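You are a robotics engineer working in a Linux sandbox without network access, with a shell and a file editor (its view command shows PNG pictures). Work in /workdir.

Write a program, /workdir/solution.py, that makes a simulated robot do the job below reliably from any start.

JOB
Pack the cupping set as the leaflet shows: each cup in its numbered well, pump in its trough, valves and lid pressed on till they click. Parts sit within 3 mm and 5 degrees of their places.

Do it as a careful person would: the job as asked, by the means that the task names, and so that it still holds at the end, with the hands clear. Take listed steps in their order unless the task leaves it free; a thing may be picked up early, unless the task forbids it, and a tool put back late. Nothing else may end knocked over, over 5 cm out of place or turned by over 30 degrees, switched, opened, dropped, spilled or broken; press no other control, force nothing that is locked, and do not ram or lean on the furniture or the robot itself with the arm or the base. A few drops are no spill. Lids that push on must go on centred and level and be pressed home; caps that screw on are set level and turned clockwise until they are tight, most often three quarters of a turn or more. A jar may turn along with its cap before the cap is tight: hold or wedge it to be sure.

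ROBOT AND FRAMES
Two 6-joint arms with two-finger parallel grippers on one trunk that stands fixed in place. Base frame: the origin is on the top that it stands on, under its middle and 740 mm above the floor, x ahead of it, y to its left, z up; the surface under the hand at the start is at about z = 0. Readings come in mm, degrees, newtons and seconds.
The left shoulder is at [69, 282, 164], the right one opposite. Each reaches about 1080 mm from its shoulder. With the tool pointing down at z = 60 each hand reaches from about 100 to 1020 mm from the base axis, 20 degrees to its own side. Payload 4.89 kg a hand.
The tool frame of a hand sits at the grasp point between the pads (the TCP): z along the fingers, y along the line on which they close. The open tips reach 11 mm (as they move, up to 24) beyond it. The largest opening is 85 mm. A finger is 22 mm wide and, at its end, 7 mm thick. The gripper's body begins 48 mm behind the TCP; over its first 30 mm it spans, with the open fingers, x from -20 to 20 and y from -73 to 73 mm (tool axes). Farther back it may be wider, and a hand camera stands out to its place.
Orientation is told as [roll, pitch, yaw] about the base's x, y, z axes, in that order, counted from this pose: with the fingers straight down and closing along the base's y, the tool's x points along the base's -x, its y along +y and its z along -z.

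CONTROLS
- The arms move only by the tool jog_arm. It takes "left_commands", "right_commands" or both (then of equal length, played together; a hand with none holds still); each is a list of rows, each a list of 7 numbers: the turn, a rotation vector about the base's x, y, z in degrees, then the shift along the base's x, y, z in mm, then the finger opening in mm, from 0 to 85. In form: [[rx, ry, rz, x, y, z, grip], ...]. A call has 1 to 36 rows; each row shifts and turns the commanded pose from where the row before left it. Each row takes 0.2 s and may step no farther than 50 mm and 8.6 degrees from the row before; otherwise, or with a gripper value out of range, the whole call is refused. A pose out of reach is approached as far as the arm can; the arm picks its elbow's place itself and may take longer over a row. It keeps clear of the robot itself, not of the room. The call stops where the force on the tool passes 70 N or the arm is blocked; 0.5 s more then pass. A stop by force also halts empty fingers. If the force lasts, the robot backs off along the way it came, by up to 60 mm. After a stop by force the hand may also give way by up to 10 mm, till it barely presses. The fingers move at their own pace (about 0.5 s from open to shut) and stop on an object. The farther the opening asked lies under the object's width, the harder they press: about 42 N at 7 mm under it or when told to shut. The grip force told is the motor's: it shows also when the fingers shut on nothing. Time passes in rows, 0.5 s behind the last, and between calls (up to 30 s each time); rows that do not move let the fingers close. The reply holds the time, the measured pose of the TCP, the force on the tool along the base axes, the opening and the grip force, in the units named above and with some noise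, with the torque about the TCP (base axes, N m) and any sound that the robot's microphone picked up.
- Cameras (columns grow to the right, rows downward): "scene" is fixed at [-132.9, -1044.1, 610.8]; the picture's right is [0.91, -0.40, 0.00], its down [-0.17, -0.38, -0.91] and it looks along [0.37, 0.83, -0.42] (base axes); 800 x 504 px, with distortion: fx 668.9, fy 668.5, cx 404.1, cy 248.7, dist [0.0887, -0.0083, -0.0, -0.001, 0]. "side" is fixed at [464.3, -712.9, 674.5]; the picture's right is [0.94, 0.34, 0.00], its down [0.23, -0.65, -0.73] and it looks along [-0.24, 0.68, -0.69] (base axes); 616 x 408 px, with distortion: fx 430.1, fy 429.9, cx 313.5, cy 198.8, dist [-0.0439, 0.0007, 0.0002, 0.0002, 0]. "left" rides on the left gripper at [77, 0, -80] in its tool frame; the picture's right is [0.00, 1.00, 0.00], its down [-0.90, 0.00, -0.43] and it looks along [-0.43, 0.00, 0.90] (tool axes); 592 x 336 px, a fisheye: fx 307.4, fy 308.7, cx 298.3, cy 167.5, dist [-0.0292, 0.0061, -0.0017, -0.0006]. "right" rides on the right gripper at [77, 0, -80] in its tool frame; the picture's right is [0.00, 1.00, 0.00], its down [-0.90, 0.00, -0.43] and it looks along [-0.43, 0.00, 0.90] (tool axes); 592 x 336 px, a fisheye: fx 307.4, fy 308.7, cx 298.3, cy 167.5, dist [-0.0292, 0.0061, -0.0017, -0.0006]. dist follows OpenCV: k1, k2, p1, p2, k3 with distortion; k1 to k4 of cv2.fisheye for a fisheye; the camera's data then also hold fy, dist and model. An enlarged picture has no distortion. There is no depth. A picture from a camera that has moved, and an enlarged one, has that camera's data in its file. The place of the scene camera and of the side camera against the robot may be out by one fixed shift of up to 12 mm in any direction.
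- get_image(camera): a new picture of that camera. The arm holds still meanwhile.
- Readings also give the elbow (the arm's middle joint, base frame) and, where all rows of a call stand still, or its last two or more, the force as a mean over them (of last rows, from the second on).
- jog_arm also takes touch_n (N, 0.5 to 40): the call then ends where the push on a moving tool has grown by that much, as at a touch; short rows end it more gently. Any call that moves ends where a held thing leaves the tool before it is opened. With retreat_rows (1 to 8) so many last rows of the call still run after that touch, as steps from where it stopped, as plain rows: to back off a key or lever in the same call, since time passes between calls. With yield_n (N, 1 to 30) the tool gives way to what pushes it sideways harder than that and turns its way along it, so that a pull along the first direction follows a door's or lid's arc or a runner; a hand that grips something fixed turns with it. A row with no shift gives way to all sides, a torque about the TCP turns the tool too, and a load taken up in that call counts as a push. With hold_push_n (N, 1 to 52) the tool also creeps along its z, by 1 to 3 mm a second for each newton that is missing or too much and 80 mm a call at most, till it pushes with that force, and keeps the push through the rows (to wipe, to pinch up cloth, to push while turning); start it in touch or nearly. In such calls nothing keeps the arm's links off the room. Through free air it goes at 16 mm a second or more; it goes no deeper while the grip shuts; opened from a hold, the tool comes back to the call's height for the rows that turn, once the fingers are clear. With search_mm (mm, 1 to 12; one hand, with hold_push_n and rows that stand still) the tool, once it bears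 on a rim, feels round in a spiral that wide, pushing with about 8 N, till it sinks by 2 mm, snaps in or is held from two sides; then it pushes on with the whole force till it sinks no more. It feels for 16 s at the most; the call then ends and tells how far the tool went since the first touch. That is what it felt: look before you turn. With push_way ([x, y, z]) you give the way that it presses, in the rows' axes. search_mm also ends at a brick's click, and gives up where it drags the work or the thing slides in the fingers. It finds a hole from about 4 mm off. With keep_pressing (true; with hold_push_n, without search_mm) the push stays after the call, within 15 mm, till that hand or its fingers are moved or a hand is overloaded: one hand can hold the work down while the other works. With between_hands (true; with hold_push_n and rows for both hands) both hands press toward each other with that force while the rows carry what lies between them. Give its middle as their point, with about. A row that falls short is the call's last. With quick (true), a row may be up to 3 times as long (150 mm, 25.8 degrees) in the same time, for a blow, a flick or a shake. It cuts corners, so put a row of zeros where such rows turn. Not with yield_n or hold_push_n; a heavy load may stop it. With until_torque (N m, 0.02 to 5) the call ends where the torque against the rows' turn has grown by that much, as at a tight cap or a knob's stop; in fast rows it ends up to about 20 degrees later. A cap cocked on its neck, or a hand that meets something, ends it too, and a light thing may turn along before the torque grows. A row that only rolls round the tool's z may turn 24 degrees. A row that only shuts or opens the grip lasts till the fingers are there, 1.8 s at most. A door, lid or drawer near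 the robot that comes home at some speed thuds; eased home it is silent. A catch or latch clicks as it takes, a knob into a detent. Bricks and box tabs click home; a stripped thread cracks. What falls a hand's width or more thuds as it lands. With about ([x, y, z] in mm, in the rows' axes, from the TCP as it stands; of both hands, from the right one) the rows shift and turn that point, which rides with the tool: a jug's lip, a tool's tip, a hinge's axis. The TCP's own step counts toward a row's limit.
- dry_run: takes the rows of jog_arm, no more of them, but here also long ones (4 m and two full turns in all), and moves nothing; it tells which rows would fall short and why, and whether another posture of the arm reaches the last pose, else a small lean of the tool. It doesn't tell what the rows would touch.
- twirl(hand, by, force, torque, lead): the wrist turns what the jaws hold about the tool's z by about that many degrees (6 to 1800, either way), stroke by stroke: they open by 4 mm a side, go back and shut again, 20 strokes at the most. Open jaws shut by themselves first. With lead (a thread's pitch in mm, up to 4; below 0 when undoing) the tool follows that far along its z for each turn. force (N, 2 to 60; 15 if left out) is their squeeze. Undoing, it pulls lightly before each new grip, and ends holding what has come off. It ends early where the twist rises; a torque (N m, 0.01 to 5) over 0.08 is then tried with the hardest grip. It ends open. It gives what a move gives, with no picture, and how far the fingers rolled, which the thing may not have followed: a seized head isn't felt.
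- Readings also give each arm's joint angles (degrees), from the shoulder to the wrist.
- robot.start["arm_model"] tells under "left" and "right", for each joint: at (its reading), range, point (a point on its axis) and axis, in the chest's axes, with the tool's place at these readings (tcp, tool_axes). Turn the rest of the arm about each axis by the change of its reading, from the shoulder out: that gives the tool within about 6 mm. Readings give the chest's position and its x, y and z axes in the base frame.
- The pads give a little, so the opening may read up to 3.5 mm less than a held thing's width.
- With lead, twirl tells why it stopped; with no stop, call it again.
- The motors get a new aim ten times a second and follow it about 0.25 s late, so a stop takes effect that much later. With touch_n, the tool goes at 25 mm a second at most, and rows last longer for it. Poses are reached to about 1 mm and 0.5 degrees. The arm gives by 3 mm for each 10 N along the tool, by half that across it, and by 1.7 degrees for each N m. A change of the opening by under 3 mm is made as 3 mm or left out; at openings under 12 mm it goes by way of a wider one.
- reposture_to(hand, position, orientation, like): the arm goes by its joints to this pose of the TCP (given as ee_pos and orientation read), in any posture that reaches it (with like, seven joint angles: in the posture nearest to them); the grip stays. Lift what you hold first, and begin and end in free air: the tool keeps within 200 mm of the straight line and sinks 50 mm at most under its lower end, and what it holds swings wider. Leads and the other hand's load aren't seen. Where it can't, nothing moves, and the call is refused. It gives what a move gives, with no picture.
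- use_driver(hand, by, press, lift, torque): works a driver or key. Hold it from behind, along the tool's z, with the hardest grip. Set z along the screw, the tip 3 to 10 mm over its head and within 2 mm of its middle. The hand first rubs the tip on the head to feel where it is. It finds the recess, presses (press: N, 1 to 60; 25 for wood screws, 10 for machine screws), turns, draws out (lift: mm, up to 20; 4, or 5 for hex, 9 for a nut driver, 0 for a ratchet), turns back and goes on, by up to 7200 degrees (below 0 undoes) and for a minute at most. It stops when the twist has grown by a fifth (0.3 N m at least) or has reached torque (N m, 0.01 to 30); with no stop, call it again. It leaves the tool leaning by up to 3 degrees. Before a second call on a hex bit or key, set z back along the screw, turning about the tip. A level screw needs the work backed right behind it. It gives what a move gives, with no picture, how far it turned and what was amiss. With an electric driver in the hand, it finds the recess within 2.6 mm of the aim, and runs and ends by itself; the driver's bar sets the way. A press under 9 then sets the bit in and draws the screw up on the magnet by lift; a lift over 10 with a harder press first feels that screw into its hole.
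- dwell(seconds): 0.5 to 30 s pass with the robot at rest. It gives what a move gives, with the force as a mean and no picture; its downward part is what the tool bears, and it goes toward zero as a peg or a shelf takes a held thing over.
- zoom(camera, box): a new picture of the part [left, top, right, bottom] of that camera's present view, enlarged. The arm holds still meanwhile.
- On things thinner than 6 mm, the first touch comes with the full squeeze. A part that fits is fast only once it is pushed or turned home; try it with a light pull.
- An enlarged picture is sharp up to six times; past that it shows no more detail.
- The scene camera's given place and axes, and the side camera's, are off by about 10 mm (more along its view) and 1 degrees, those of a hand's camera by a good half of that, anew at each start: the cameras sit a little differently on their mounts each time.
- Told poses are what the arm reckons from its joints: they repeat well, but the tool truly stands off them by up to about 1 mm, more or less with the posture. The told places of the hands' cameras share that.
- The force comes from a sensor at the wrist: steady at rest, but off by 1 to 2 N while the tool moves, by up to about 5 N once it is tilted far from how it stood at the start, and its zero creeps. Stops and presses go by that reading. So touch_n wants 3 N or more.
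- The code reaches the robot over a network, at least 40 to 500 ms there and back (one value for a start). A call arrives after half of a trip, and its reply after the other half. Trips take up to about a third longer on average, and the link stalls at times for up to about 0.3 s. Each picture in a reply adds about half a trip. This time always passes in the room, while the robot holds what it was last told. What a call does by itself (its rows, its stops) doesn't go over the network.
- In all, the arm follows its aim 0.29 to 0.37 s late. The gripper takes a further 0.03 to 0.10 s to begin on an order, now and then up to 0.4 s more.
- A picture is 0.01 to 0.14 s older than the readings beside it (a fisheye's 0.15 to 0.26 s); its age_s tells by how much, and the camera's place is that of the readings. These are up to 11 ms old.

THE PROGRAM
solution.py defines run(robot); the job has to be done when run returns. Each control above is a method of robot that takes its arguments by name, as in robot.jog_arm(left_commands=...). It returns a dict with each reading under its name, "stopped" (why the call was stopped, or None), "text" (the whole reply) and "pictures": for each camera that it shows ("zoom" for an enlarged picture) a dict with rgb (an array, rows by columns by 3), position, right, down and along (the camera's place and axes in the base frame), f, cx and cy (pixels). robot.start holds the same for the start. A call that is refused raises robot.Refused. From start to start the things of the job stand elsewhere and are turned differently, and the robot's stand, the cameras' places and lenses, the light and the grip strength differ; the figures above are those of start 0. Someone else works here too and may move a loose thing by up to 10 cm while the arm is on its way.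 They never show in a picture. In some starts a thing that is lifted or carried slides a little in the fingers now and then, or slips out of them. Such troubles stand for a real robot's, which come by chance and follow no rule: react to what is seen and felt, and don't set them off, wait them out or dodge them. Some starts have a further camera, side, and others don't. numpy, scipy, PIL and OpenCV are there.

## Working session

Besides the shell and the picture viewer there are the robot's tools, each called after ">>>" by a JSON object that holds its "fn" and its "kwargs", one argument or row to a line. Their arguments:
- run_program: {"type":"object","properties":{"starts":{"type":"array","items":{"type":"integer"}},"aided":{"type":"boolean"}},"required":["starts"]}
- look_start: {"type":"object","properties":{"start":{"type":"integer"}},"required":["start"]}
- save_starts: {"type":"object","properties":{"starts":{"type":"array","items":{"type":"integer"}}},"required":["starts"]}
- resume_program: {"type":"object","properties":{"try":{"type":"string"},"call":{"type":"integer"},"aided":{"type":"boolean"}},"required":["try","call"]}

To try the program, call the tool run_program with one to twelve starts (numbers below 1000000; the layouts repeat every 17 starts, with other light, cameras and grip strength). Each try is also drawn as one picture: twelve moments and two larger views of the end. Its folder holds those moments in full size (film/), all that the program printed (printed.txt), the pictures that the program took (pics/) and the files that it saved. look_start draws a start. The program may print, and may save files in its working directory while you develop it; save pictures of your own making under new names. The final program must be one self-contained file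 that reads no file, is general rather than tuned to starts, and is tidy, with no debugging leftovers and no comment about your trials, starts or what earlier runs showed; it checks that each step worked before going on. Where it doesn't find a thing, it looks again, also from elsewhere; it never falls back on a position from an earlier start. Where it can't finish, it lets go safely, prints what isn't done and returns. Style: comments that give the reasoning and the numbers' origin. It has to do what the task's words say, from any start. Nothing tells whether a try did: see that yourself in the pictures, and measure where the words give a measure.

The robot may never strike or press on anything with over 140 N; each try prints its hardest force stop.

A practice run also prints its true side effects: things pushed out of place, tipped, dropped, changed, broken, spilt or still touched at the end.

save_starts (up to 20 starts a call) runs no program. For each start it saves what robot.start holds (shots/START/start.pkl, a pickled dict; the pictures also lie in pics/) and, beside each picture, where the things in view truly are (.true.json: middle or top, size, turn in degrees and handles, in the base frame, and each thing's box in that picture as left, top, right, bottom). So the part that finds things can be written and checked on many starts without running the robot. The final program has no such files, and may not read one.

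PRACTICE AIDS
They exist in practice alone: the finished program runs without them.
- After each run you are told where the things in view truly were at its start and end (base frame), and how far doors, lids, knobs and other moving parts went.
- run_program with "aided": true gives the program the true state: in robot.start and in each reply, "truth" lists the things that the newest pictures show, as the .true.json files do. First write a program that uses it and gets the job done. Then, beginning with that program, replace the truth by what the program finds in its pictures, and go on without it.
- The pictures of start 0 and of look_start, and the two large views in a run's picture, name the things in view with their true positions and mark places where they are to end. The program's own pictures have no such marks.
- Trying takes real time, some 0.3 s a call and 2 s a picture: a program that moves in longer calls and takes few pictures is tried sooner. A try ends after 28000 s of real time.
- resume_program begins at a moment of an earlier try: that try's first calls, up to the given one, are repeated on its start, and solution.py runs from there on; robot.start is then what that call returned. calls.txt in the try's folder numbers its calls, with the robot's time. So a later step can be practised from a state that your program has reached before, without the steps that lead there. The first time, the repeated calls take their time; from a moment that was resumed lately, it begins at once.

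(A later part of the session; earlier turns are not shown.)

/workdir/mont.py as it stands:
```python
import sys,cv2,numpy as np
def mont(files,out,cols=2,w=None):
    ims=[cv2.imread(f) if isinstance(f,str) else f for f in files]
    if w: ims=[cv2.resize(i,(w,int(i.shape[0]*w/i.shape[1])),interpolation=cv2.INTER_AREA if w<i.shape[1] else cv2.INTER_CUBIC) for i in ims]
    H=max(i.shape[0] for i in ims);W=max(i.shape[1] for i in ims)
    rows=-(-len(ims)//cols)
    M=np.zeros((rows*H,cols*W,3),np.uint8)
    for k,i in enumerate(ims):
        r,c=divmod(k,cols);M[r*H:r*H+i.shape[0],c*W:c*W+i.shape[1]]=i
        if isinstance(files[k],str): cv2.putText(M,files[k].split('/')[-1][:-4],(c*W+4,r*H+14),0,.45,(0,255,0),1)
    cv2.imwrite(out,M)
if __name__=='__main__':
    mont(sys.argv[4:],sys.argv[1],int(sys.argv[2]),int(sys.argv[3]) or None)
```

```bash
cd /workdir; ls -la . src dev runs; cat src/a_geometry.py
```

```text
.:
total 48
drwxr-xr-x  9 agent agent 4096 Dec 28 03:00 .
drwxr-xr-x 22 root  root  4096 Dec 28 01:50 ..
drwxr-xr-x  2 agent agent 4096 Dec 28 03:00 dev
-rw-r--r--  1 agent agent  748 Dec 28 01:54 mont.py
drwxr-xr-x  2 agent agent 4096 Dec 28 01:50 pics
drwxr-xr-x 14 agent agent 4096 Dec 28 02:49 runs
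drwxr-xr-x 19 agent agent 4096 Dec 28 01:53 shots
-rw-r--r--  1 agent agent 7070 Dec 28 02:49 solution.py
drwxr-xr-x  2 agent agent 4096 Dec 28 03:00 src
drwxr-xr-x  3 agent agent 4096 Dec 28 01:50 start0
drwxr-xr-x  2 agent agent 4096 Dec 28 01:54 view

dev:
total 120
drwxr-xr-x 2 agent agent 4096 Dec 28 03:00 .
drwxr-xr-x 9 agent agent 4096 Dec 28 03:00 ..
-rw-r--r-- 1 agent agent 1195 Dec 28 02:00 a1.py
-rw-r--r-- 1 agent agent  583 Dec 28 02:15 a2.py
-rw-r--r-- 1 agent agent  349 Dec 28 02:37 a3.py
-rw-r--r-- 1 agent agent  512 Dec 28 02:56 a4.py
-rw-r--r-- 1 agent agent  874 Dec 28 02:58 a5.py
-rw-r--r-- 1 agent agent  690 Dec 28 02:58 a6.py
-rw-r--r-- 1 agent agent 4923 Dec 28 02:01 ba0.py
-rw-r--r-- 1 agent agent 1563 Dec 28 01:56 e1.py
-rw-r--r-- 1 agent agent 2330 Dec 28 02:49 e10.py
-rw-r--r-- 1 agent agent 1743 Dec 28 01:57 e2.py
-rw-r--r-- 1 agent agent 1943 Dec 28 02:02 e3.py
-rw-r--r-- 1 agent agent 1980 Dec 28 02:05 e4.py
-rw-r--r-- 1 agent agent 1620 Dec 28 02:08 e5.py
-rw-r--r-- 1 agent agent 1498 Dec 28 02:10 e6.py
-rw-r--r-- 1 agent agent 2359 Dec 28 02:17 e7.py
-rw-r--r-- 1 agent agent 2323 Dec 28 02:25 e8.py
-rw-r--r-- 1 agent agent 2199 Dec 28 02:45 e9.py
-rw-r--r-- 1 agent agent 1707 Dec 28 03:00 h.py
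-rw-r--r-- 1 agent agent 3163 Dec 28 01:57 lib0.py
-rw-r--r-- 1 agent agent 4740 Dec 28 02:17 lib1.py
-rw-r--r-- 1 agent agent 1257 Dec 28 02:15 ov.py
-rw-r--r-- 1 agent agent  443 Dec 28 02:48 show.py
-rw-r--r-- 1 agent agent  480 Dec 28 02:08 sweep.py
-rw-r--r-- 1 agent agent  803 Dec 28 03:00 t1.py
-rw-r--r-- 1 agent agent 1187 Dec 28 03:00 t2.py
-rw-r--r-- 1 agent agent 1259 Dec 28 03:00 t3.py

runs:
total 56
drwxr-xr-x 14 agent agent 4096 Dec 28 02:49 .
drwxr-xr-x  9 agent agent 4096 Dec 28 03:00 ..
drwxr-xr-x  4 agent agent 4096 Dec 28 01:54 002_start10
drwxr-xr-x  4 agent agent 4096 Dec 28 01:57 003_start0
drwxr-xr-x  4 agent agent 4096 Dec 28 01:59 004_start0
drwxr-xr-x  4 agent agent 4096 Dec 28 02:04 005_start0
drwxr-xr-x  4 agent agent 4096 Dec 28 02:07 006_start0
drwxr-xr-x  4 agent agent 4096 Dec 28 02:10 007_start0
drwxr-xr-x  4 agent agent 4096 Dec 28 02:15 008_start0
drwxr-xr-x  4 agent agent 4096 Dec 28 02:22 009_start0
drwxr-xr-x  4 agent agent 4096 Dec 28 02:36 010_start0
drwxr-xr-x  3 agent agent 4096 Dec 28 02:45 011_start0
drwxr-xr-x  4 agent agent 4096 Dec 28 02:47 012_start0
drwxr-xr-x  4 agent agent 4096 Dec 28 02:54 013_start0

src:
total 36
drwxr-xr-x 2 agent agent  4096 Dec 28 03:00 .
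drwxr-xr-x 9 agent agent  4096 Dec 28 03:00 ..
-rw-r--r-- 1 agent agent 12429 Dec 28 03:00 a_geometry.py
-rw-r--r-- 1 agent agent  9017 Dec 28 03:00 b_vision.py
"""Packs the cupping set: five cups, five valves, the pump and the lid.

Everything is found with the hand cameras, by fitting the outlines of the parts to the edges
in the pictures. Lengths are in mm, angles in degrees, poses are 4 x 4 matrices.
"""
import itertools

import cv2
import numpy as np
from scipy.optimize import least_squares
from scipy.spatial import ConvexHull
from scipy.spatial.transform import Rotation

UP = np.array([0.0, 0.0, 1.0])
DOWN = np.diag([-1.0, 1.0, -1.0])  # the tool's axes at orientation [0, 0, 0]


# ---------------------------------------------------------------- poses

def turn(vector):
    return Rotation.from_rotvec(vector, degrees=True).as_matrix()


def turn_vector(matrix):
    return Rotation.from_matrix(matrix[:3, :3]).as_rotvec(degrees=True)


def frame(place=(0, 0, 0), axes=np.eye(3)):
    pose = np.eye(4)
    pose[:3, :3], pose[:3, 3] = axes, place
    return pose


def level(place, yaw=0.0):
    return frame(place, turn(UP * yaw))


def tool_axes(yaw, pitch=0.0, roll=0.0):
    return Rotation.from_euler("xyz", [roll, pitch, yaw], degrees=True).as_matrix() @ DOWN


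def inverse(pose):
    return frame(-pose[:3, :3].T @ pose[:3, 3], pose[:3, :3].T)


def apply(pose, points):
    return np.asarray(points, float) @ pose[:3, :3].T + pose[:3, 3]


def shifted(pose, shift):
    return frame(pose[:3, 3] + shift, pose[:3, :3])


def nudged(pose, step, axes=np.eye(3)):
    """The pose shifted by step[:3] and turned on the spot by step[3:], both in the given axes."""
    return frame(pose[:3, 3] + axes @ step[:3], turn(axes @ step[3:]) @ pose[:3, :3])


def wrapped(angle):
    return (angle + 180) % 360 - 180


def heading(vector):
    return np.degrees(np.arctan2(vector[1], vector[0]))


def tilt(pose):
    return np.degrees(np.arccos(np.clip(pose[2, 2], -1, 1)))


def length(vector):
    return float(np.linalg.norm(vector))


def unit(vectors):
    return vectors / np.maximum(np.linalg.norm(vectors, axis=-1, keepdims=True), 1e-9)


# ---------------------------------------------------------------- shapes

def circle(count):
    angles = np.arange(count) * 2 * np.pi / count
    return np.column_stack([np.cos(angles), np.sin(angles), np.zeros(count)])


def lathe(profile, count=40):
    """Points of a round body about z, from its profile of (radius, height)."""
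    return np.vstack([circle(count) * radius + UP * z for radius, z in profile])


def block(xs, ys, zs, rounding=0.0):
    """Points of a box between the given bounds, with rounded edges."""
    inner = [(low + rounding, high - rounding) for low, high in (xs, ys, zs)]
    corners = np.array(list(itertools.product(*inner)))
    if not rounding:
        return corners
    octant = unit(np.array([v for v in itertools.product(range(4), repeat=3) if sum(v) == 3]))
    return np.vstack([c + rounding * octant * np.sign(c - corners.mean(0)) for c in corners])


class Solid:
    """A convex piece of a part. Its tint names the colour by which its outline shows."""

    def __init__(self, points, tint=None):
        self.points, self.tint = np.asarray(points, float), tint
        self.planes = np.unique(ConvexHull(self.points).equations.round(4), axis=0)

    def entry(self, eye, points):
        """Where the rays from the eye enter the solid: 1 is at the points, inf is a miss."""
        height = self.planes[:, :3] @ eye + self.planes[:, 3]
        rate = (points - eye) @ self.planes[:, :3].T
        crossing = -height / np.where(np.abs(rate) < 1e-9, 1e-9, rate)
        enters = np.where(rate < 0, crossing, -np.inf).max(1)
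        leaves = np.where(rate >= 0, crossing, np.inf).min(1)
        return np.where((enters < leaves) & (leaves > 0), enters, np.inf)

    def gap(self, points):
        """A lower bound of the points' distances from the solid."""
        return (points @ self.planes[:, :3].T + self.planes[:, 3]).max(1)

    def outline(self, pixels):
        """Evenly spaced points on the silhouette, and its outward normals in the picture."""
        order = cv2.convexHull(pixels.astype(np.float32), returnPoints=False)[:, 0]
        following = np.roll(order, -1)
        sides = pixels[following] - pixels[order]
        sizes = np.maximum(np.linalg.norm(sides, axis=1), 1e-6)
        ends = np.cumsum(sizes)
        count = int(np.clip(ends[-1] / 7, 12, 110))
        along = (np.arange(count) + 0.5) * ends[-1] / count
        side = np.searchsorted(ends, along)
        share = ((ends[side] - along) / sizes[side])[:, None]
        points = self.points[order[side]] * share + self.points[following[side]] * (1 - share)
        normals = unit(sides[side, ::-1] * [1, -1])
        outward = np.sign(((pixels[order[side]] - pixels[order].mean(0)) * normals).sum(1))
        return points, normals * outward[:, None]


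class Part:
    """A thing made of convex solids."""

    def __init__(self, name, solids, width=0.0):
        self.name, self.solids, self.width = name, solids, width
        self.points = np.vstack([solid.points for solid in solids])
        self.middle = (self.points.min(0) + self.points.max(0)) / 2
        self.radius = np.linalg.norm(self.points - self.middle, axis=1).max()

    def gap(self, pose, points):
        local = apply(inverse(pose), points)
        return np.min([solid.gap(local) for solid in self.solids], axis=0)

    def edges(self, view, pose):
        """The edges that a view should show: (points in the part's frame, normals, tint)."""
        eye = apply(inverse(pose), view.eye)
        found = []
        for solid in self.solids:
            if solid.tint is None:
                continue
            points, normals = solid.outline(view.project(apply(pose, solid.points)))
            shown = view.shows(apply(pose, points))
            for other in self.solids:
                if other is not solid and other.tint == solid.tint:
                    shown &= np.isinf(other.entry(eye, points))  # like on like makes no edge
                elif other is not solid and other.tint != "glass":
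                    shown &= other.entry(eye, points) > 0.995
            found.append((points[shown], normals[shown], solid.tint))
        return found


# The sizes below were measured on the set itself.
TRAY_FLOOR = 4.0     # the trays' floors above the table
WELL_FLOOR = 6.0     # the case's well floors, insert top and lip top above its foot
INSERT_TOP = 26.0
LIP_TOP = 34.0
LIP_INSIDE = (124.0, 74.0)
WELLS = [(-88, 36, 30), (-19, 36, 27), (44, 36, 24), (99, 36, 21), (99, -36, 18)]  # x, y, radius
TROUGH = [(-115.2, -69.5), (-96.2, -69.5), (-96.2, -55.5), (52.8, -55.5),
          (52.8, -24.5), (-96.2, -24.5), (-96.2, -10.5), (-115.2, -10.5)]
CUP_HEIGHT = 64.0
VALVE_SEAT = 56.0    # a valve's foot above its cup's foot, once it has clicked
VALVE_HEIGHT = 22.0
PUMP_SEAT = (-31.5, -40.0, 31.0)  # the middle of the pump's axis in the case's frame
LID_HEIGHT = 95.0


def cup_part(number):
    """A cup stands on a ring 1 mm narrower than its well; its frame is at the middle of its foot."""
    radius = WELLS[number - 1][2] - 2.0
    dome = [(radius * np.cos(a), 42 + 14.5 * np.sin(a)) for a in np.radians([0, 20, 40, 60, 78])]
    ring = lathe([(radius, 0), (radius + 0.9, 1), (radius + 0.9, 3), (radius, 4)])
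    nipple = lathe([(4.5, 56), (4.5, 62.8), (3.4, CUP_HEIGHT)], 24)
    return Part(f"cup {number}", [Solid(ring, "glass"), Solid(lathe([(radius, 3)] + dome), "glass"),
                                  Solid(nipple, "plain")], width=2 * radius)


def pump_part():
    """The pump lies along its x, with the nozzle ahead; its frame is at the middle of its axis."""
    def along_x(profile):
        return lathe(profile, 32)[:, [2, 0, 1]]
    return Part("pump", [Solid(block((-82, -66), (-28, 28), (-14, 14), 3), "red"),
                         Solid(along_x([(3.5, -66), (3.5, -40)])),
                         Solid(along_x([(12, -40), (14, -38), (14, 58), (12, 62)]), "plain"),
                         Solid(along_x([(14.2, 30), (14.2, 50)]), "teal"),
                         Solid(along_x([(8.5, 62), (8.5, 81), (7.5, 82)]), "red")], width=28)


CUPS = [cup_part(number) for number in range(1, 6)]
VALVE = Part("valve", [Solid(lathe([(7.5, 0), (7.5, 13), (6.5, 14)]), "yellow"),
                       Solid(lathe([(2.5, 14), (2.5, 18)], 16), "yellow"),
                       Solid(lathe([(3.2, 18), (4, 19), (4, 21), (3.2, VALVE_HEIGHT)], 24), "yellow")],
             width=15)
PUMP = pump_part()
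LID = Part("lid", [Solid(block((-47, 47), (-8, 8), (83, LID_HEIGHT), 3), "teal"),
                   Solid(block((-47, -35), (-8, 8), (67, 84), 2), "teal"),
                   Solid(block((35, 47), (-8, 8), (67, 84), 2), "teal"),
                   Solid(block((-128.5, 128.5), (-78.5, 78.5), (0, 67), 3), "glass"),
                   Solid(block((-130, 130), (-80, 80), (0, 6)), "glass")], width=16)


class Case(Part):
    """The case shows best by the edges of its white insert: the lip, the wells and the trough."""

    def __init__(self):
        super().__init__("case", [Solid(block((-128, 128), (-78, 78), (0, LIP_TOP)))])
        self.contents = []  # (part, pose in the case's frame) of what has been packed

    @staticmethod
    def polygon(corners):
        """Points along a counter-clockwise polygon, short of its corners, and outward normals."""
        points, normals = [], []
        for a, b in zip(np.array(corners, float), np.roll(corners, -1, axis=0)):
            way, size = unit(b - a), length(b - a)
            for t in np.linspace(3, size - 3, max(2, int(size / 4.5))):
                points.append([*(a + t * way), INSERT_TOP])
                normals.append([way[1], -way[0], 0])
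        return np.array(points), np.array(normals)

    def edges(self, view, pose):
        eye = apply(inverse(pose), view.eye)
        x, y = LIP_INSIDE
        lip, outward = self.polygon([(-x, -y), (x, -y), (x, y), (-x, y)])
        lip[((eye - lip) * outward).sum(1) > 0, 2] = LIP_TOP  # seen from outside, it hides its foot
        trough, away = self.polygon(TROUGH)
        rims = np.vstack([circle(40) * r + [x, y, INSERT_TOP] for x, y, r in WELLS])
        found = []
        for points, dark, tint in ((lip, outward, "white"), (trough, -away, "hollow"),
                                   (rims, -np.tile(circle(40), (len(WELLS), 1)), "hollow")):
            shown = view.shows(apply(pose, points))
            if tint == "hollow":  # a wall seen almost edge on blurs its rim with its foot
                slope = ((eye - points) * dark).sum(1) / (eye[2] - INSERT_TOP)
                shown &= (slope < 0.02) | (slope > 0.12)
            for part, place in self.contents:
                back = inverse(place)
                for solid in part.solids:
                    shown &= np.isinf(solid.entry(apply(back, eye), apply(back, points + 2 * dark)))
            here = view.project(apply(pose, points))
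            tangents = view.project(apply(pose, points + 0.1 * np.cross(UP, dark))) - here
            normals = unit(tangents[:, ::-1] * [1, -1])
            side = view.project(apply(pose, points + 0.1 * dark)) - here
            normals *= np.sign((side * normals).sum(1))[:, None]
            found.append((points[shown], normals[shown], tint))
        return found


# ---------------------------------------------------------------- the gripper

def fingertip(opening):
    """How far the tips reach beyond the TCP: they swing on links 57 mm long, from 11 to 24 mm."""
    return np.sqrt(57.15 ** 2 - (opening / 2 - 5.5) ** 2) - 32.6


def finger_points(opening):
    """The corners of the pads and of the links behind them, in the tool's frame."""
    half, tip = opening / 2, fingertip(opening)
    swing = np.radians(40.4) - np.arcsin((half - 5.5) / 57.15)
    elbow = (37.5 + 31.5 * np.cos(swing) + 4.1 * np.sin(swing),
             -83.5 + 31.5 * np.sin(swing) - 4.1 * np.cos(swing))
    pad = [(11, half, tip), (11, half + 7, tip), (11, half + 12, tip - 22),
           (11, half, tip - 38), (11, half + 14, tip - 38)]
    links = [(13.5, half + 1, tip - 38), (13.5, half + 14, tip - 34), (13.5, half + 31, tip - 48),
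             (13.5, *elbow), (20, half + 1, tip - 50), (20, 7, -75), (20, 37, -90)]
    return [np.array([(sx * x, sy * y, z) for x, y, z in piece for sx in (-1, 1)])
            for piece in (pad, links) for sy in (-1, 1)]


def palm_points():
    return [block((-30, 30), (-40, 40), (-90, -58)), lathe([(45, -90), (45, -240)], 12)]
```

```bash
cd /workdir; cat src/b_vision.py; cat dev/h.py
```

```text
# ---------------------------------------------------------------- pictures

# The hand cameras as told: at [77, 0, -80] in the tool's frame, tipped towards the fingers.
CAMERA = frame([77, 0, -80], np.array([[0, 1, 0], [-0.9029, 0, -0.4298], [-0.4298, 0, 0.9029]]).T)

# For each tint: the mix of red, green and blue that falls at its outline, the blur in pixels, and
# the least slope per pixel that stands out from the grain. "plain" may rise or fall.
TINTS = {"white": ((1, 0, 0), 1.0, 3.0), "hollow": ((1, 0, 0), 1.0, 2.0),
         "plain": ((0.4, 0.4, 0.2), 1.0, 1.5), "red": ((1, -0.7, -0.3), 1.3, 2.0),
         "yellow": ((0.6, 0.4, -1), 1.3, 1.5), "teal": ((-1, 0.6, 0.4), 1.3, 1.2),
         "glass": ((-1, 0.6, 0.4), 1.8, 0.55)}


def sample(image, pixels):
    """Bilinear values of an image at an array of pixel places of shape (rows, columns, 2)."""
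    return cv2.remap(image, pixels.astype(np.float32), None, cv2.INTER_LINEAR)


class View:
    """An enlarged picture from a hand's camera, with the place that it was taken from."""

    def __init__(self, picture, tcp, opening, mount):
        axes = np.column_stack([picture[key] for key in ("right", "down", "along")])
        self.tool = frame(tcp, axes @ CAMERA[:3, :3].T)  # finer than the orientation reading
        self.focal, self.centre = picture["f"], np.array([picture["cx"], picture["cy"]])
        self.hand = [Solid(points) for points in finger_points(opening) + palm_points()]
        self.place_camera(mount)
        self.rgb = picture["rgb"]
        self.size = np.array(self.rgb.shape[1::-1])
        self.maps = {}
        # The table and the insert are near grey, so the brighter dull pixels show the colour cast.
        few = cv2.resize(self.rgb, (64, 64), interpolation=cv2.INTER_AREA).reshape(-1, 3) + 1.0
        dull = few[(few.min(1) > 0.7 * few.max(1)) & (few.max(1) < 250)]
        bright = dull[dull[:, 1] >= np.percentile(dull[:, 1], 70)] if len(dull) else np.ones((1, 3))
        self.gains = 1 / np.median(bright / bright.mean(1, keepdims=True), axis=0)

    def place_camera(self, mount):
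        """mount: how far the camera truly sits from its told place, as a step in the tool's axes."""
        self.camera = self.tool @ nudged(CAMERA, mount)
        self.eye = self.camera[:3, 3]

    def project(self, points, camera=None):
        camera = self.camera if camera is None else camera
        local = (np.asarray(points) - camera[:3, 3]) @ camera[:3, :3]
        return self.focal * local[..., :2] / np.maximum(local[..., 2:], 1.0) + self.centre

    def on_plane(self, pixel, height):
        ray = self.camera[:3, :3] @ [*(pixel - self.centre), self.focal]
        return self.eye + ray * (height - self.eye[2]) / ray[2]

    def scale(self, point):
        """Pixels for each mm at that point."""
        return self.focal / max(1.0, (point - self.eye) @ self.camera[:3, 2])

    def shows(self, points):
        """Which of the points lie in the picture and are not hidden by the hand."""
        pixels = self.project(points)
        shown = ((pixels > 5) & (pixels < self.size - 6)).all(1)
        back = inverse(self.tool)
        for solid in self.hand:
            shown &= solid.entry(apply(back, self.eye), apply(back, points)) > 1
        return shown

    def colour(self, tint, blur=0.0):
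        mix, least_blur, _ = TINTS[tint]
        image = self.rgb.astype(np.float32) @ (self.gains * mix).astype(np.float32)
        return cv2.GaussianBlur(image, (0, 0), max(blur, least_blur))

    def slopes(self, tint, blur=0.0):
        """The tint's gradient, in units of the least slope that counts as an edge."""
        _, least_blur, least_slope = TINTS[tint]
        blur = max(round(blur), least_blur)
        if (tint, blur) not in self.maps:
            image = self.colour(tint, blur) * np.float32(blur / least_blur / least_slope / 8)
            self.maps[tint, blur] = np.dstack([cv2.Sobel(image, -1, 1, 0), cv2.Sobel(image, -1, 0, 1)])
        return self.maps[tint, blur]

    def agreement(self, pixels, normals, tint, blur):
        """From 0 to 1: how well the picture has edges at the pixels, across those normals."""
        slopes = sample(self.slopes(tint, blur), pixels)
        fall = -(slopes * normals.astype(np.float32)).sum(-1)
        fall = np.abs(fall) if tint == "plain" else np.maximum(fall, 0)
        strength = np.hypot(slopes[..., 0], slopes[..., 1]) + 1e-6
        return (fall / strength) ** 4 * strength / (strength + 2)

    def nearest_edges(self, pixels, normals, tint, reach):
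        """The edges within reach along the normals, and which of the pixels have one."""
        steps = np.linspace(-reach - 1, reach + 1, 41)
        slopes = sample(self.slopes(tint), pixels[:, None] + steps[:, None] * normals[:, None])
        fall = -(slopes * normals[:, None]).sum(-1)
        fall = np.abs(fall) if tint == "plain" else fall
        before, here, after = fall[:, :-2], fall[:, 1:-1], fall[:, 2:]
        square = here > 0.8 * np.hypot(slopes[:, 1:-1, 0], slopes[:, 1:-1, 1])
        peak = (here > before) & (here >= after) & (here > 1) & square
        merit = peak * np.sqrt(np.abs(here)) * (1 - 0.6 * (steps[1:-1] / (reach + 1)) ** 2)
        best = (np.arange(len(pixels)), merit.argmax(1))
        bend = np.minimum(before - 2 * here + after, -1e-6)[best]
        between = np.clip(0.5 * (before - after)[best] / bend, -1, 1)
        offsets = steps[1:-1][best[1]] + between * (steps[1] - steps[0])
        return pixels + offsets[:, None] * normals, peak[best]


def slide(view, part, pose, reach):
    """Slides the part's outline over the picture, by up to reach mm, to where it fits best."""
    middle = apply(pose, part.middle)
    scale = view.scale(middle)
    spacing = max(2.0, reach * scale / 14)
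    steps = np.arange(-14, 15) * spacing
    steps = steps[np.abs(steps) <= reach * scale + 1]
    shifts = np.array(list(itertools.product(steps, steps)))
    total, count = np.zeros(len(shifts)), 0
    for points, normals, tint in part.edges(view, pose):
        if len(points):
            pixels = view.project(apply(pose, points[::2])) + shifts[:, None]
            total += view.agreement(pixels, normals[::2], tint, 0.7 * spacing).sum(1)
            count += pixels.shape[1]
    target = view.on_plane(view.project(middle) + shifts[total.argmax()], middle[2])
    return total.max() / max(count, 10), shifted(pose, target - middle)


def match(view, part, pose, reach):
    """Pairs the part's edge points with the picture's: (points, normals, pixels), and how many
    points were looked for."""
    pairs, wanted = [(np.zeros((0, 3)), np.zeros((0, 2)), np.zeros((0, 2)))], 0
    for points, normals, tint in part.edges(view, pose):
        if len(points):
            pixels, found = view.nearest_edges(view.project(apply(pose, points)), normals, tint, reach)
            pairs.append((points[found], normals[found], pixels[found]))
            wanted += len(points)
    return [np.vstack(column) for column in zip(*pairs)], wanted


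def misses(view, pose, pairs, camera=None):
    points, normals, pixels = pairs
    return ((view.project(apply(pose, points), camera) - pixels) * normals).sum(1)


def fit(views, part, expected, spread, guess=None, axes=np.eye(3), reach=2.5):
    """Refines a pose until the outline lies on the edges of the views.

    spread holds how far the pose may be from the expected one (shift and turn in the given axes);
    reach, how far the guess may be off. Returns the share of the outline borne out, and the pose.
    """
    pivot = frame(part.middle)
    start = expected @ pivot
    step = np.zeros(6)
    if guess is not None:
        step = np.r_[axes.T @ ((guess @ pivot) - start)[:3, 3], axes.T @ turn_vector(guess @ inverse(expected))]

    def posed(step):
        return nudged(start, step, axes) @ inverse(pivot)

    for share in (1, 1, 0.6, 0.6, 0.4, 0.3, 0.3):
        normal = np.diag(1 / np.square(spread, dtype=float))
        pull = -normal @ step
        borne_out = wanted = 0
        for view in views:
            scale = view.scale(apply(posed(step), part.middle))
            grain = max(0.6, 0.15 * scale)  # edges are good to about 0.6 pixel, the sizes to 0.15 mm
            window = max(3 * grain, share * reach * scale)
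            pairs, count = match(view, part, posed(step), window)
            miss = misses(view, posed(step), pairs)
            rates = np.column_stack([misses(view, posed(step + 0.01 * e), pairs) - miss
                                     for e in np.eye(6)]) / 0.01
            # Neighbouring points err alike, so a view counts as no more than 40 of them.
            weights = 40 / max(40, len(miss)) / grain ** 2 / (1 + (3 * miss / window) ** 2) ** 2
            normal += rates.T @ (rates * weights[:, None])
            pull -= rates.T @ (weights * miss)
            borne_out += np.sum(np.abs(miss) < 2 * grain)
            wanted += count
        step += np.linalg.solve(normal, pull)
    return borne_out / max(wanted, 12), posed(step)
"""offline helpers"""
import sys,pickle,glob,time
sys.path.insert(0,'/workdir')
from mont import mont
for f in sorted(glob.glob('/workdir/src/[a-c]_*.py')): exec(compile(open(f).read(),f,'exec'))
np.set_printoptions(suppress=True,precision=2,linewidth=170)
M0={'right':np.array([0.03,-2.5,-7.83,-0.11,1.03,-0.51]),'left':np.array([2.71,8.43,-8.61,-0.05,0.33,-0.02])}
M0={k:np.r_[v[:3],CAMERA[:3,:3]@v[3:]] for k,v in M0.items()}
def old(r): return pickle.load(open(glob.glob('/workdir/runs/%s_*/log.pkl'%r)[0],'rb'))
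def V(e,m=None): return View(e['pic'],e['mp'],e['open'],M0[e['hand']] if m is None else m)
COL={'white':(0,0,255),'hollow':(0,128,255),'plain':(255,0,255),'red':(0,255,0),'yellow':(255,0,0),'teal':(0,255,255),'glass':(0,200,0)}
def draw(view,items,z=1,hand=False,label='',crop=None):
    im=cv2.resize(view.rgb[:,:,::-1].copy(),None,fx=z,fy=z,interpolation=cv2.INTER_CUBIC)
    P=lambda u:tuple(int(round(x)) for x in ((u+.5)*z-.5)*16)
    for part,pose in items:
        for pts,n,t in part.edges(view,pose):
            for u in view.project(apply(pose,pts)): cv2.circle(im,P(u),14,COL[t],-1,cv2.LINE_AA,4)
    if hand:
        for s in view.hand:
            u=view.project(apply(view.tool,s.points)); h=cv2.convexHull(np.clip(u*z,-3e3,3e3).astype('i')); cv2.polylines(im,[h],True,(0,0,255),1)
    if crop:
        part,pose=items[0]; m=apply(pose,part.middle); u=view.project(m)*z; r=crop*view.scale(m)*z
        im=cv2.getRectSubPix(im,(int(2*r),int(2*r)),tuple(map(float,u))); im=cv2.resize(im,(592,592),interpolation=cv2.INTER_CUBIC)
    cv2.putText(im,label,(4,20),0,.6,(0,255,0),2)
    return im
def show(p): return np.r_[p[:3,3],heading(p[:3,0]),tilt(p)]
FLAT=[5,5,.01,.01,.01,3]
```

```bash
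cd /workdir; cat dev/lib1.py; cat dev/ba0.py; cat dev/t3.py
```

```text
import numpy as np, pickle, cv2, math
from scipy.spatial.transform import Rotation as Rot
np.set_printoptions(suppress=True,precision=2,linewidth=160)
DOWN=np.diag([-1.,1.,-1.]); UP=np.array([0,0,1.])
def rot(v): return Rot.from_rotvec(v,degrees=True).as_matrix()
def rotvec(R): return Rot.from_matrix(R).as_rotvec(degrees=True)
def Rz(d): return rot([0,0,d])
def ori(yaw,pitch=0,roll=0): return Rot.from_euler('xyz',[roll,pitch,yaw],degrees=True).as_matrix()@DOWN
def wrap(a): return (a+180)%360-180
def tip(w): return 11+np.sqrt(57.15**2-(w/2-5.5)**2)-43.6
def split(R):
    q=Rot.from_matrix(R@DOWN).as_quat(); yaw=wrap(np.degrees(2*np.arctan2(q[2],q[3])))
    return yaw, rotvec(Rz(-yaw)@R@DOWN)
LOG=[]
class Hand:
    def __init__(s,robot,name):
        s.robot,s.name=robot,name; s.side=1 if name=='left' else -1; s.read(robot.start); s.rebase(); s.grip=85. if s.open>80 else s.open
    def rebase(s): s.p,s.R=s.mp.copy(),s.mR.copy()
    def read(s,r):
        n=s.name; s.r=r
        s.mp=np.array(r[n+'_ee_pos']); o=r[n+'_orientation']; s.mR=ori(o[2],o[1],o[0])
        s.f=np.array(r[n+'_force']); s.open=r[n+'_opening']; s.gf=r[n+'_grip_force']; s.q=r[n+'_joint angles']; s.tq=np.array(r[n+'_wrist_torque'])
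    def jog(s,rows,**k):
        rows=[[round(float(v),1) for v in x] for x in rows]
        r=s.robot.jog_arm(**{s.name+'_commands':rows},**k); s.read(r)
        for x in rows: s.p=s.p+x[3:6]; s.R=rot(x[:3])@s.R
        s.grip=rows[-1][6]
        if r['stopped'] or 'hold_push_n' in k or np.linalg.norm(s.p-s.mp)>3: s.rebase()
        return r
    def yaw_of(s,p,R):
        w=p-242*R[:,2]-[60,420*s.side,0]; mid=np.degrees(np.arctan2(w[1],w[0])+s.side*np.arcsin(min(1,133/np.hypot(w[0],w[1]))))
        return mid+wrap(split(R)[0]-mid)
    def rows(s,p,R,grip,step=45):
        y0,y1=s.yaw_of(s.p,s.R),s.yaw_of(p,R); l0,l1=split(s.R)[1],split(R)[1]
        n=max(1,int(np.ceil(max(np.linalg.norm(p-s.p)/step,(abs(y1-y0)+np.linalg.norm(l1-l0))/8))))
        a,A=s.p,s.R; out=[]
        for t in np.arange(1,n+1)/n:
            d=np.round(s.p+t*(p-s.p)-a,1); w=np.round(rotvec(Rz(y0+t*(y1-y0))@rot(l0+t*(l1-l0))@DOWN@A.T),1)
            a,A=a+d,rot(w)@A; out.append([*w,*d,grip])
        return out
    def go(s,p,R=None,grip=None,step=45,still=2,**k):
        p=np.array(p,float); R=s.R if R is None else R; grip=s.grip if grip is None else grip
        rows=s.rows(p,R,grip,step)+[[0]*6+[grip]]*still
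        for i in range(0,len(rows),36):
            r=s.jog(rows[i:i+36],**k)
            if r['stopped']: print('STOPPED',r['stopped']); return r
        if np.linalg.norm(s.mp-p)>4 and not k: print(r['text']); save(); raise RuntimeError('fell short')
        return r
    def fine(s,p,R=None,tol=.3):
        p=np.array(p,float); s.go(p,R)
        for k in range(6):
            e=p-s.mp
            if np.hypot(e[0],e[1])<tol and abs(e[2])<.6: break
            b=np.array([3,-3,4.]); g=s.grip
            s.jog([[0,0,0,*(b+e*.8),g],[0]*6+[g],[0,0,0,*(-b/2),g],[0,0,0,*(-b/2),g],[0]*6+[g],[0]*6+[g]])
        print('   fine',k,s.mp-p)
    def squeeze(s,g): return s.jog([[0]*6+[g]]*4)
    def show(s,tag=''):
        extra=[l for l in s.r['text'].split('\n') if not any(k in l for k in('left_','right_','clock','chest','head pan','joints allow'))]
        print(tag,'t',s.r['clock'],'err',np.round(s.mp-s.p,1),'p',s.mp,'o',s.r[s.name+'_orientation'],'f',s.f,'tq',s.tq,'open',s.open,s.gf,extra)
    def log(s,r,key,tag):
        p=r['pictures'][key]; LOG.append(dict(tag=tag,hand=s.name,mp=s.mp,mR=s.mR,q=s.q,open=s.open,pic=p,truth=r.get('truth'))); s.truth=r.get('truth'); return p
    def image(s,tag=''): return s.log(s.robot.get_image(camera=s.name),s.name,tag)
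    def zoom(s,box,tag=''): return s.log(s.robot.zoom(camera=s.name,box=[int(b) for b in box]),'zoom',tag)
    def zoom_at(s,P,half,tag=''):
        c=s.mp+s.mR@[77,0,-85]; a=np.radians(25.45)
        C=s.mR@np.array([[0,1,0],[-np.cos(a),0,-np.sin(a)],[-np.sin(a),0,np.cos(a)]]).T
        v=C.T@(np.array(P)-c); r=np.hypot(v[0],v[1]); th=np.arctan2(r,v[2]); u=np.array([298.3,167.5])+307.4*th*(1-.0292*th*th)*v[:2]/r
        h=307.4*half/np.linalg.norm(v)
        hy=max(2,min(h,u[1],336-u[1])); hx=max(2,min(h,u[0],592-u[0])); box=[u[0]-hx,u[1]-hy,u[0]+hx,u[1]+hy]
        try: return s.zoom(box,tag)
        except s.robot.Refused as e: print('refused',box,e)
    def view(s,P,dist,yaw,pitch=0,roll=0,grip=None):
        R=ori(yaw,pitch,roll); a=np.radians(25.45-8)
        al=R@[-np.sin(a),0,np.cos(a)]
        return s.go(np.array(P)-al*dist-R@[77,0,-80],R,grip,still=3)
def save(): pickle.dump(LOG,open('log.pkl','wb'))
WELLS=np.array([(-88,36,0),(-19,36,0),(44,36,0),(99,36,0),(99,-36,0.)])
CUPS=['largest','large','middle','small','smallest']
import pickle,numpy as np,cv2,sys
sys.path.insert(0,'.')
from mont import mont
from scipy.spatial.transform import Rotation as Rot
from scipy.optimize import least_squares
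from scipy.ndimage import map_coordinates, gaussian_filter
np.set_printoptions(suppress=True,precision=2,linewidth=160)
LOG=[e for e in pickle.load(open('runs/004_start0/log.pkl','rb')) if e['tag']=='case']
a=np.arctan2(.43,.9028)
C0=np.array([[0,1,0],[-np.cos(a),0,-np.sin(a)],[-np.sin(a),0,np.cos(a)]]).T
def Rz(d): return Rot.from_euler('z',d,degrees=True).as_matrix()
s=1.04
g0=np.array([-86.2,32.2,28.8,-19.5,31.7,26,41.5,31.7,23.1,95,31.7,20.2,95,-38.3,17.5, -113.5,-95.5,49,-13,-69.5,-26.5,-55.5])*s
def model(g):
    P=[];N=[]
    for k in range(5):
        t=np.linspace(0,2*np.pi,60,endpoint=False); n=np.c_[np.cos(t),np.sin(t)]
        P.append(g[3*k:3*k+2]+g[3*k+2]*n);N.append(n)
    x0,x1,x2,h1,h0,s1,s0=g[15:]
    poly=np.array([[x0,h0],[x1,h0],[x1,s0],[x2,s0],[x2,s1],[x1,s1],[x1,h1],[x0,h1]])
    for i,n in enumerate([5,4,40,8,40,4,5,16]):
        A,B=poly[i],poly[(i+1)%8]; d=(B-A)/np.linalg.norm(B-A)
        P.append(A+np.linspace(.15 if n<10 else .05,.85 if n<10 else .95,n)[:,None]*(B-A)); N.append(np.tile([d[1],-d[0]],(n,1)))
    P=np.vstack(P);N=np.vstack(N)
    return np.c_[P,0*P[:,0]],np.c_[N,0*P[:,0]]
MODE=sys.argv[1]
def cam(e,m):
    p=e['pic']; C=np.array([p['right'],p['down'],p['along']]).T; Rt=C@C0.T
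    pos=p['position'] if MODE=='cam' else e['mp']+Rt@[77,0,-80]
    return pos+Rt@m[:3], C@Rot.from_rotvec(m[3:6],degrees=True).as_matrix(), p['f']*(1+m[6]/100),p['cx'],p['cy']
def proj(c,P):
    v=(P-c[0])@c[1]; return c[2]*v[:,:2]/v[:,2:]+[c[3],c[4]]
def meas(img,c,P,N,rng):
    u=proj(c,P); T=np.cross([0,0,1],N); t=proj(c,P+T*.1)-u; n=np.c_[t[:,1],-t[:,0]]; n/=np.linalg.norm(n,axis=1)[:,None]
    n*=np.sign(((proj(c,P+N*.1)-u)*n).sum(1))[:,None]
    S=np.arange(-rng,rng+.01,.25); Q=u[:,None]+S[None,:,None]*n[:,None]
    f=lambda Q:map_coordinates(img,[Q[...,1],Q[...,0]],order=1,mode='nearest')
    G=f(Q+n[:,None]*.75)-f(Q-n[:,None]*.75)
    k=G.argmax(1); ok=(k>0)&(k<len(S)-1)&(G.max(1)>6)
    k=np.clip(k,1,len(S)-2); i=np.arange(len(k)); a,b,cc=G[i,k-1],G[i,k],G[i,k+1]
    d=S[k]+.25*np.clip(.5*(a-cc)/np.minimum(a-2*b+cc,-1e-6),-1,1)
    return u+d[:,None]*n,n,ok
for e in LOG: e['g']=gaussian_filter(e['pic']['rgb'][:,:,0].astype(float),.8)
# per-view pose first
P,N=model(g0)
def near(c,P,N): return ((c[0]-P)*N).sum(1)/(c[0][2]-P[:,2])
for e in LOG:
    c=cam(e,np.zeros(7)); x=np.array([282,50,26-11,0,0,-27.5])
    def W(x): R=Rot.from_euler('xyz',x[3:],degrees=True).as_matrix(); return P@R.T+x[:3],N@R.T
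    best=None
    G=np.hypot(*np.gradient(gaussian_filter(e['g'],1.5)))
    for dx in range(-14,15,2):
      for dy in range(-14,15,2):
        for dz in (-10,-5,0,5,10,15,20):
          u=proj(c,W(x+[dx,dy,dz,0,0,0])[0]); sc=np.minimum(map_coordinates(G,[u[:,1],u[:,0]],order=1),5).sum()
          if best is None or sc>best[0]: best=sc,x+[dx,dy,dz,0,0,0]
    x=best[1]
    for rng in (4,3,2,2,1.5):
        q,n,ok=meas(e['g'],c,*W(x),rng); nr=near(c,*W(x)); ok&=(nr>-0.02)|(nr<-.12)
        r=least_squares(lambda x:(((proj(c,W(x)[0])-q)*n).sum(1))[ok],x,loss='soft_l1',f_scale=.3); x=r.x
    e['obs']=meas(e['g'],c,*W(x),2.5); e['obs'][2][:]&=(nr>-0.02)|(nr<-.12); print(x,ok.sum(),r.fun.std())
def unpack(v): return v[:7],v[7:14],v[14:18],v[18:]
def res(v,split=False):
    mr,ml,x,g=unpack(v); P,N=model(g); P=P@Rz(x[3]).T+x[:3]; out=[]
    for e in LOG:
        q,n,ok=e['obs']; out.append(((proj(cam(e,mr if e['hand']=='right' else ml),P)-q)*n).sum(1)[ok])
    if split: return out
    return np.r_[np.concatenate(out),(x[0]-282)*10,(x[1]-50)*10,(g[20]+g[21]-g[18]-g[19])*10,(g[1]-g[10])*100,mr[6]*FW,ml[6]*FW]
for FW in (100,0.01):
    v=np.r_[np.zeros(14),282,50,26,-27,g0]
    r=least_squares(res,v,loss='soft_l1',f_scale=.5); 
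    for p in unpack(r.x): print(p)
    print(np.array([np.median(abs(o))*1.48 for o in res(r.x,1)]),r.cost)
print('--- per-view offsets')
n=len(LOG)
def res2(v,split=False):
    mr,ml,x,g=unpack(v[:40]); P,N=model(g); P=P@Rz(x[3]).T+x[:3]; out=[]; D=v[40:].reshape(n,6)
    for e,d in zip(LOG,D):
        c=list(cam(e,mr if e['hand']=='right' else ml)); c[0]=c[0]+d[:3]; c[1]=Rot.from_rotvec(d[3:],degrees=True).as_matrix()@c[1]
        q,nn,ok=e['obs']; out.append(((proj(c,P)-q)*nn).sum(1)[ok])
    if split: return out
    return np.r_[np.concatenate(out),(x[0]-282)*10,(x[1]-50)*10,(g[20]+g[21]-g[18]-g[19])*10,(g[1]-g[10])*100,mr[6]*100,ml[6]*100,(D*[.5,.5,.5,10,10,10]).ravel()]
r=least_squares(res2,np.r_[r.x,np.zeros(6*n)],loss='soft_l1',f_scale=.5)
for p in unpack(r.x[:40]): print(p)
print(np.array([np.median(abs(o))*1.48 for o in res2(r.x,1)]),r.cost)
for e,d in zip(LOG,r.x[40:].reshape(n,6)):
    p=e['pic']; C=np.array([p['right'],p['down'],p['along']]).T; Rt=C@C0.T
    print(e['hand'],d,p['position']-e['mp']-Rt@[77,0,-80],e['q'])
exec(open('/workdir/dev/h.py').read())
L8=old('008');L3=old('003');L9=old('009')
CP=[(387,-381),(433,-228),(316,-323),(415,-306),(349,-229)]
S=np.arange(-4,2.01,.25)
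print('                   ',' '.join('%4.1f'%s for s in S))
for e,k in ((L8[0],0),(L8[1],0),(L8[2],4),(L3[1],0),(L3[2],4),(L3[4],1),(L9[0],0),(L9[12],3),(L9[1],0),(L9[13],3),(L9[14],3)):
    v=V(e); p=level([*CP[k],4])
    if e['tag'][:4] in('held','high'): p=frame(apply(v.tool,[0,0,31+fingertip(56-6*k)]))
    s,p=fit([v],CUPS[k],p,[1,1,.3,.1,.1,.01]); print(e['tag'],k,show(p),'scale %.1f'%v.scale(p[:3,3]))
    for j,(pts,n,t) in enumerate(CUPS[k].edges(v,p)):
        for nm,m in (('ring',pts[:,2]<5),('wall',(pts[:,2]>5)&(pts[:,2]<41.9)),('dome',(pts[:,2]>=41.9)&(j==1)),('nip',np.full(len(pts),j==2))):
            if m.sum()<4 or (j==0)!=(nm=='ring'): continue
            W=apply(p,pts[m]); sc=np.array([v.scale(w) for w in W])
            px=v.project(W)[:,None]+S[None,:,None]*sc[:,None,None]*n[m][:,None]
            for tint in (('glass','plain') if nm!='nip' else ('plain',)):
                g=-(sample(v.slopes(tint),px)*n[m][:,None]).sum(-1)
                print('   %4s %5s %3d   '%(nm,tint,m.sum()),' '.join('%4.1f'%x for x in np.median(abs(g) if tint=='plain' else g,0)))
```

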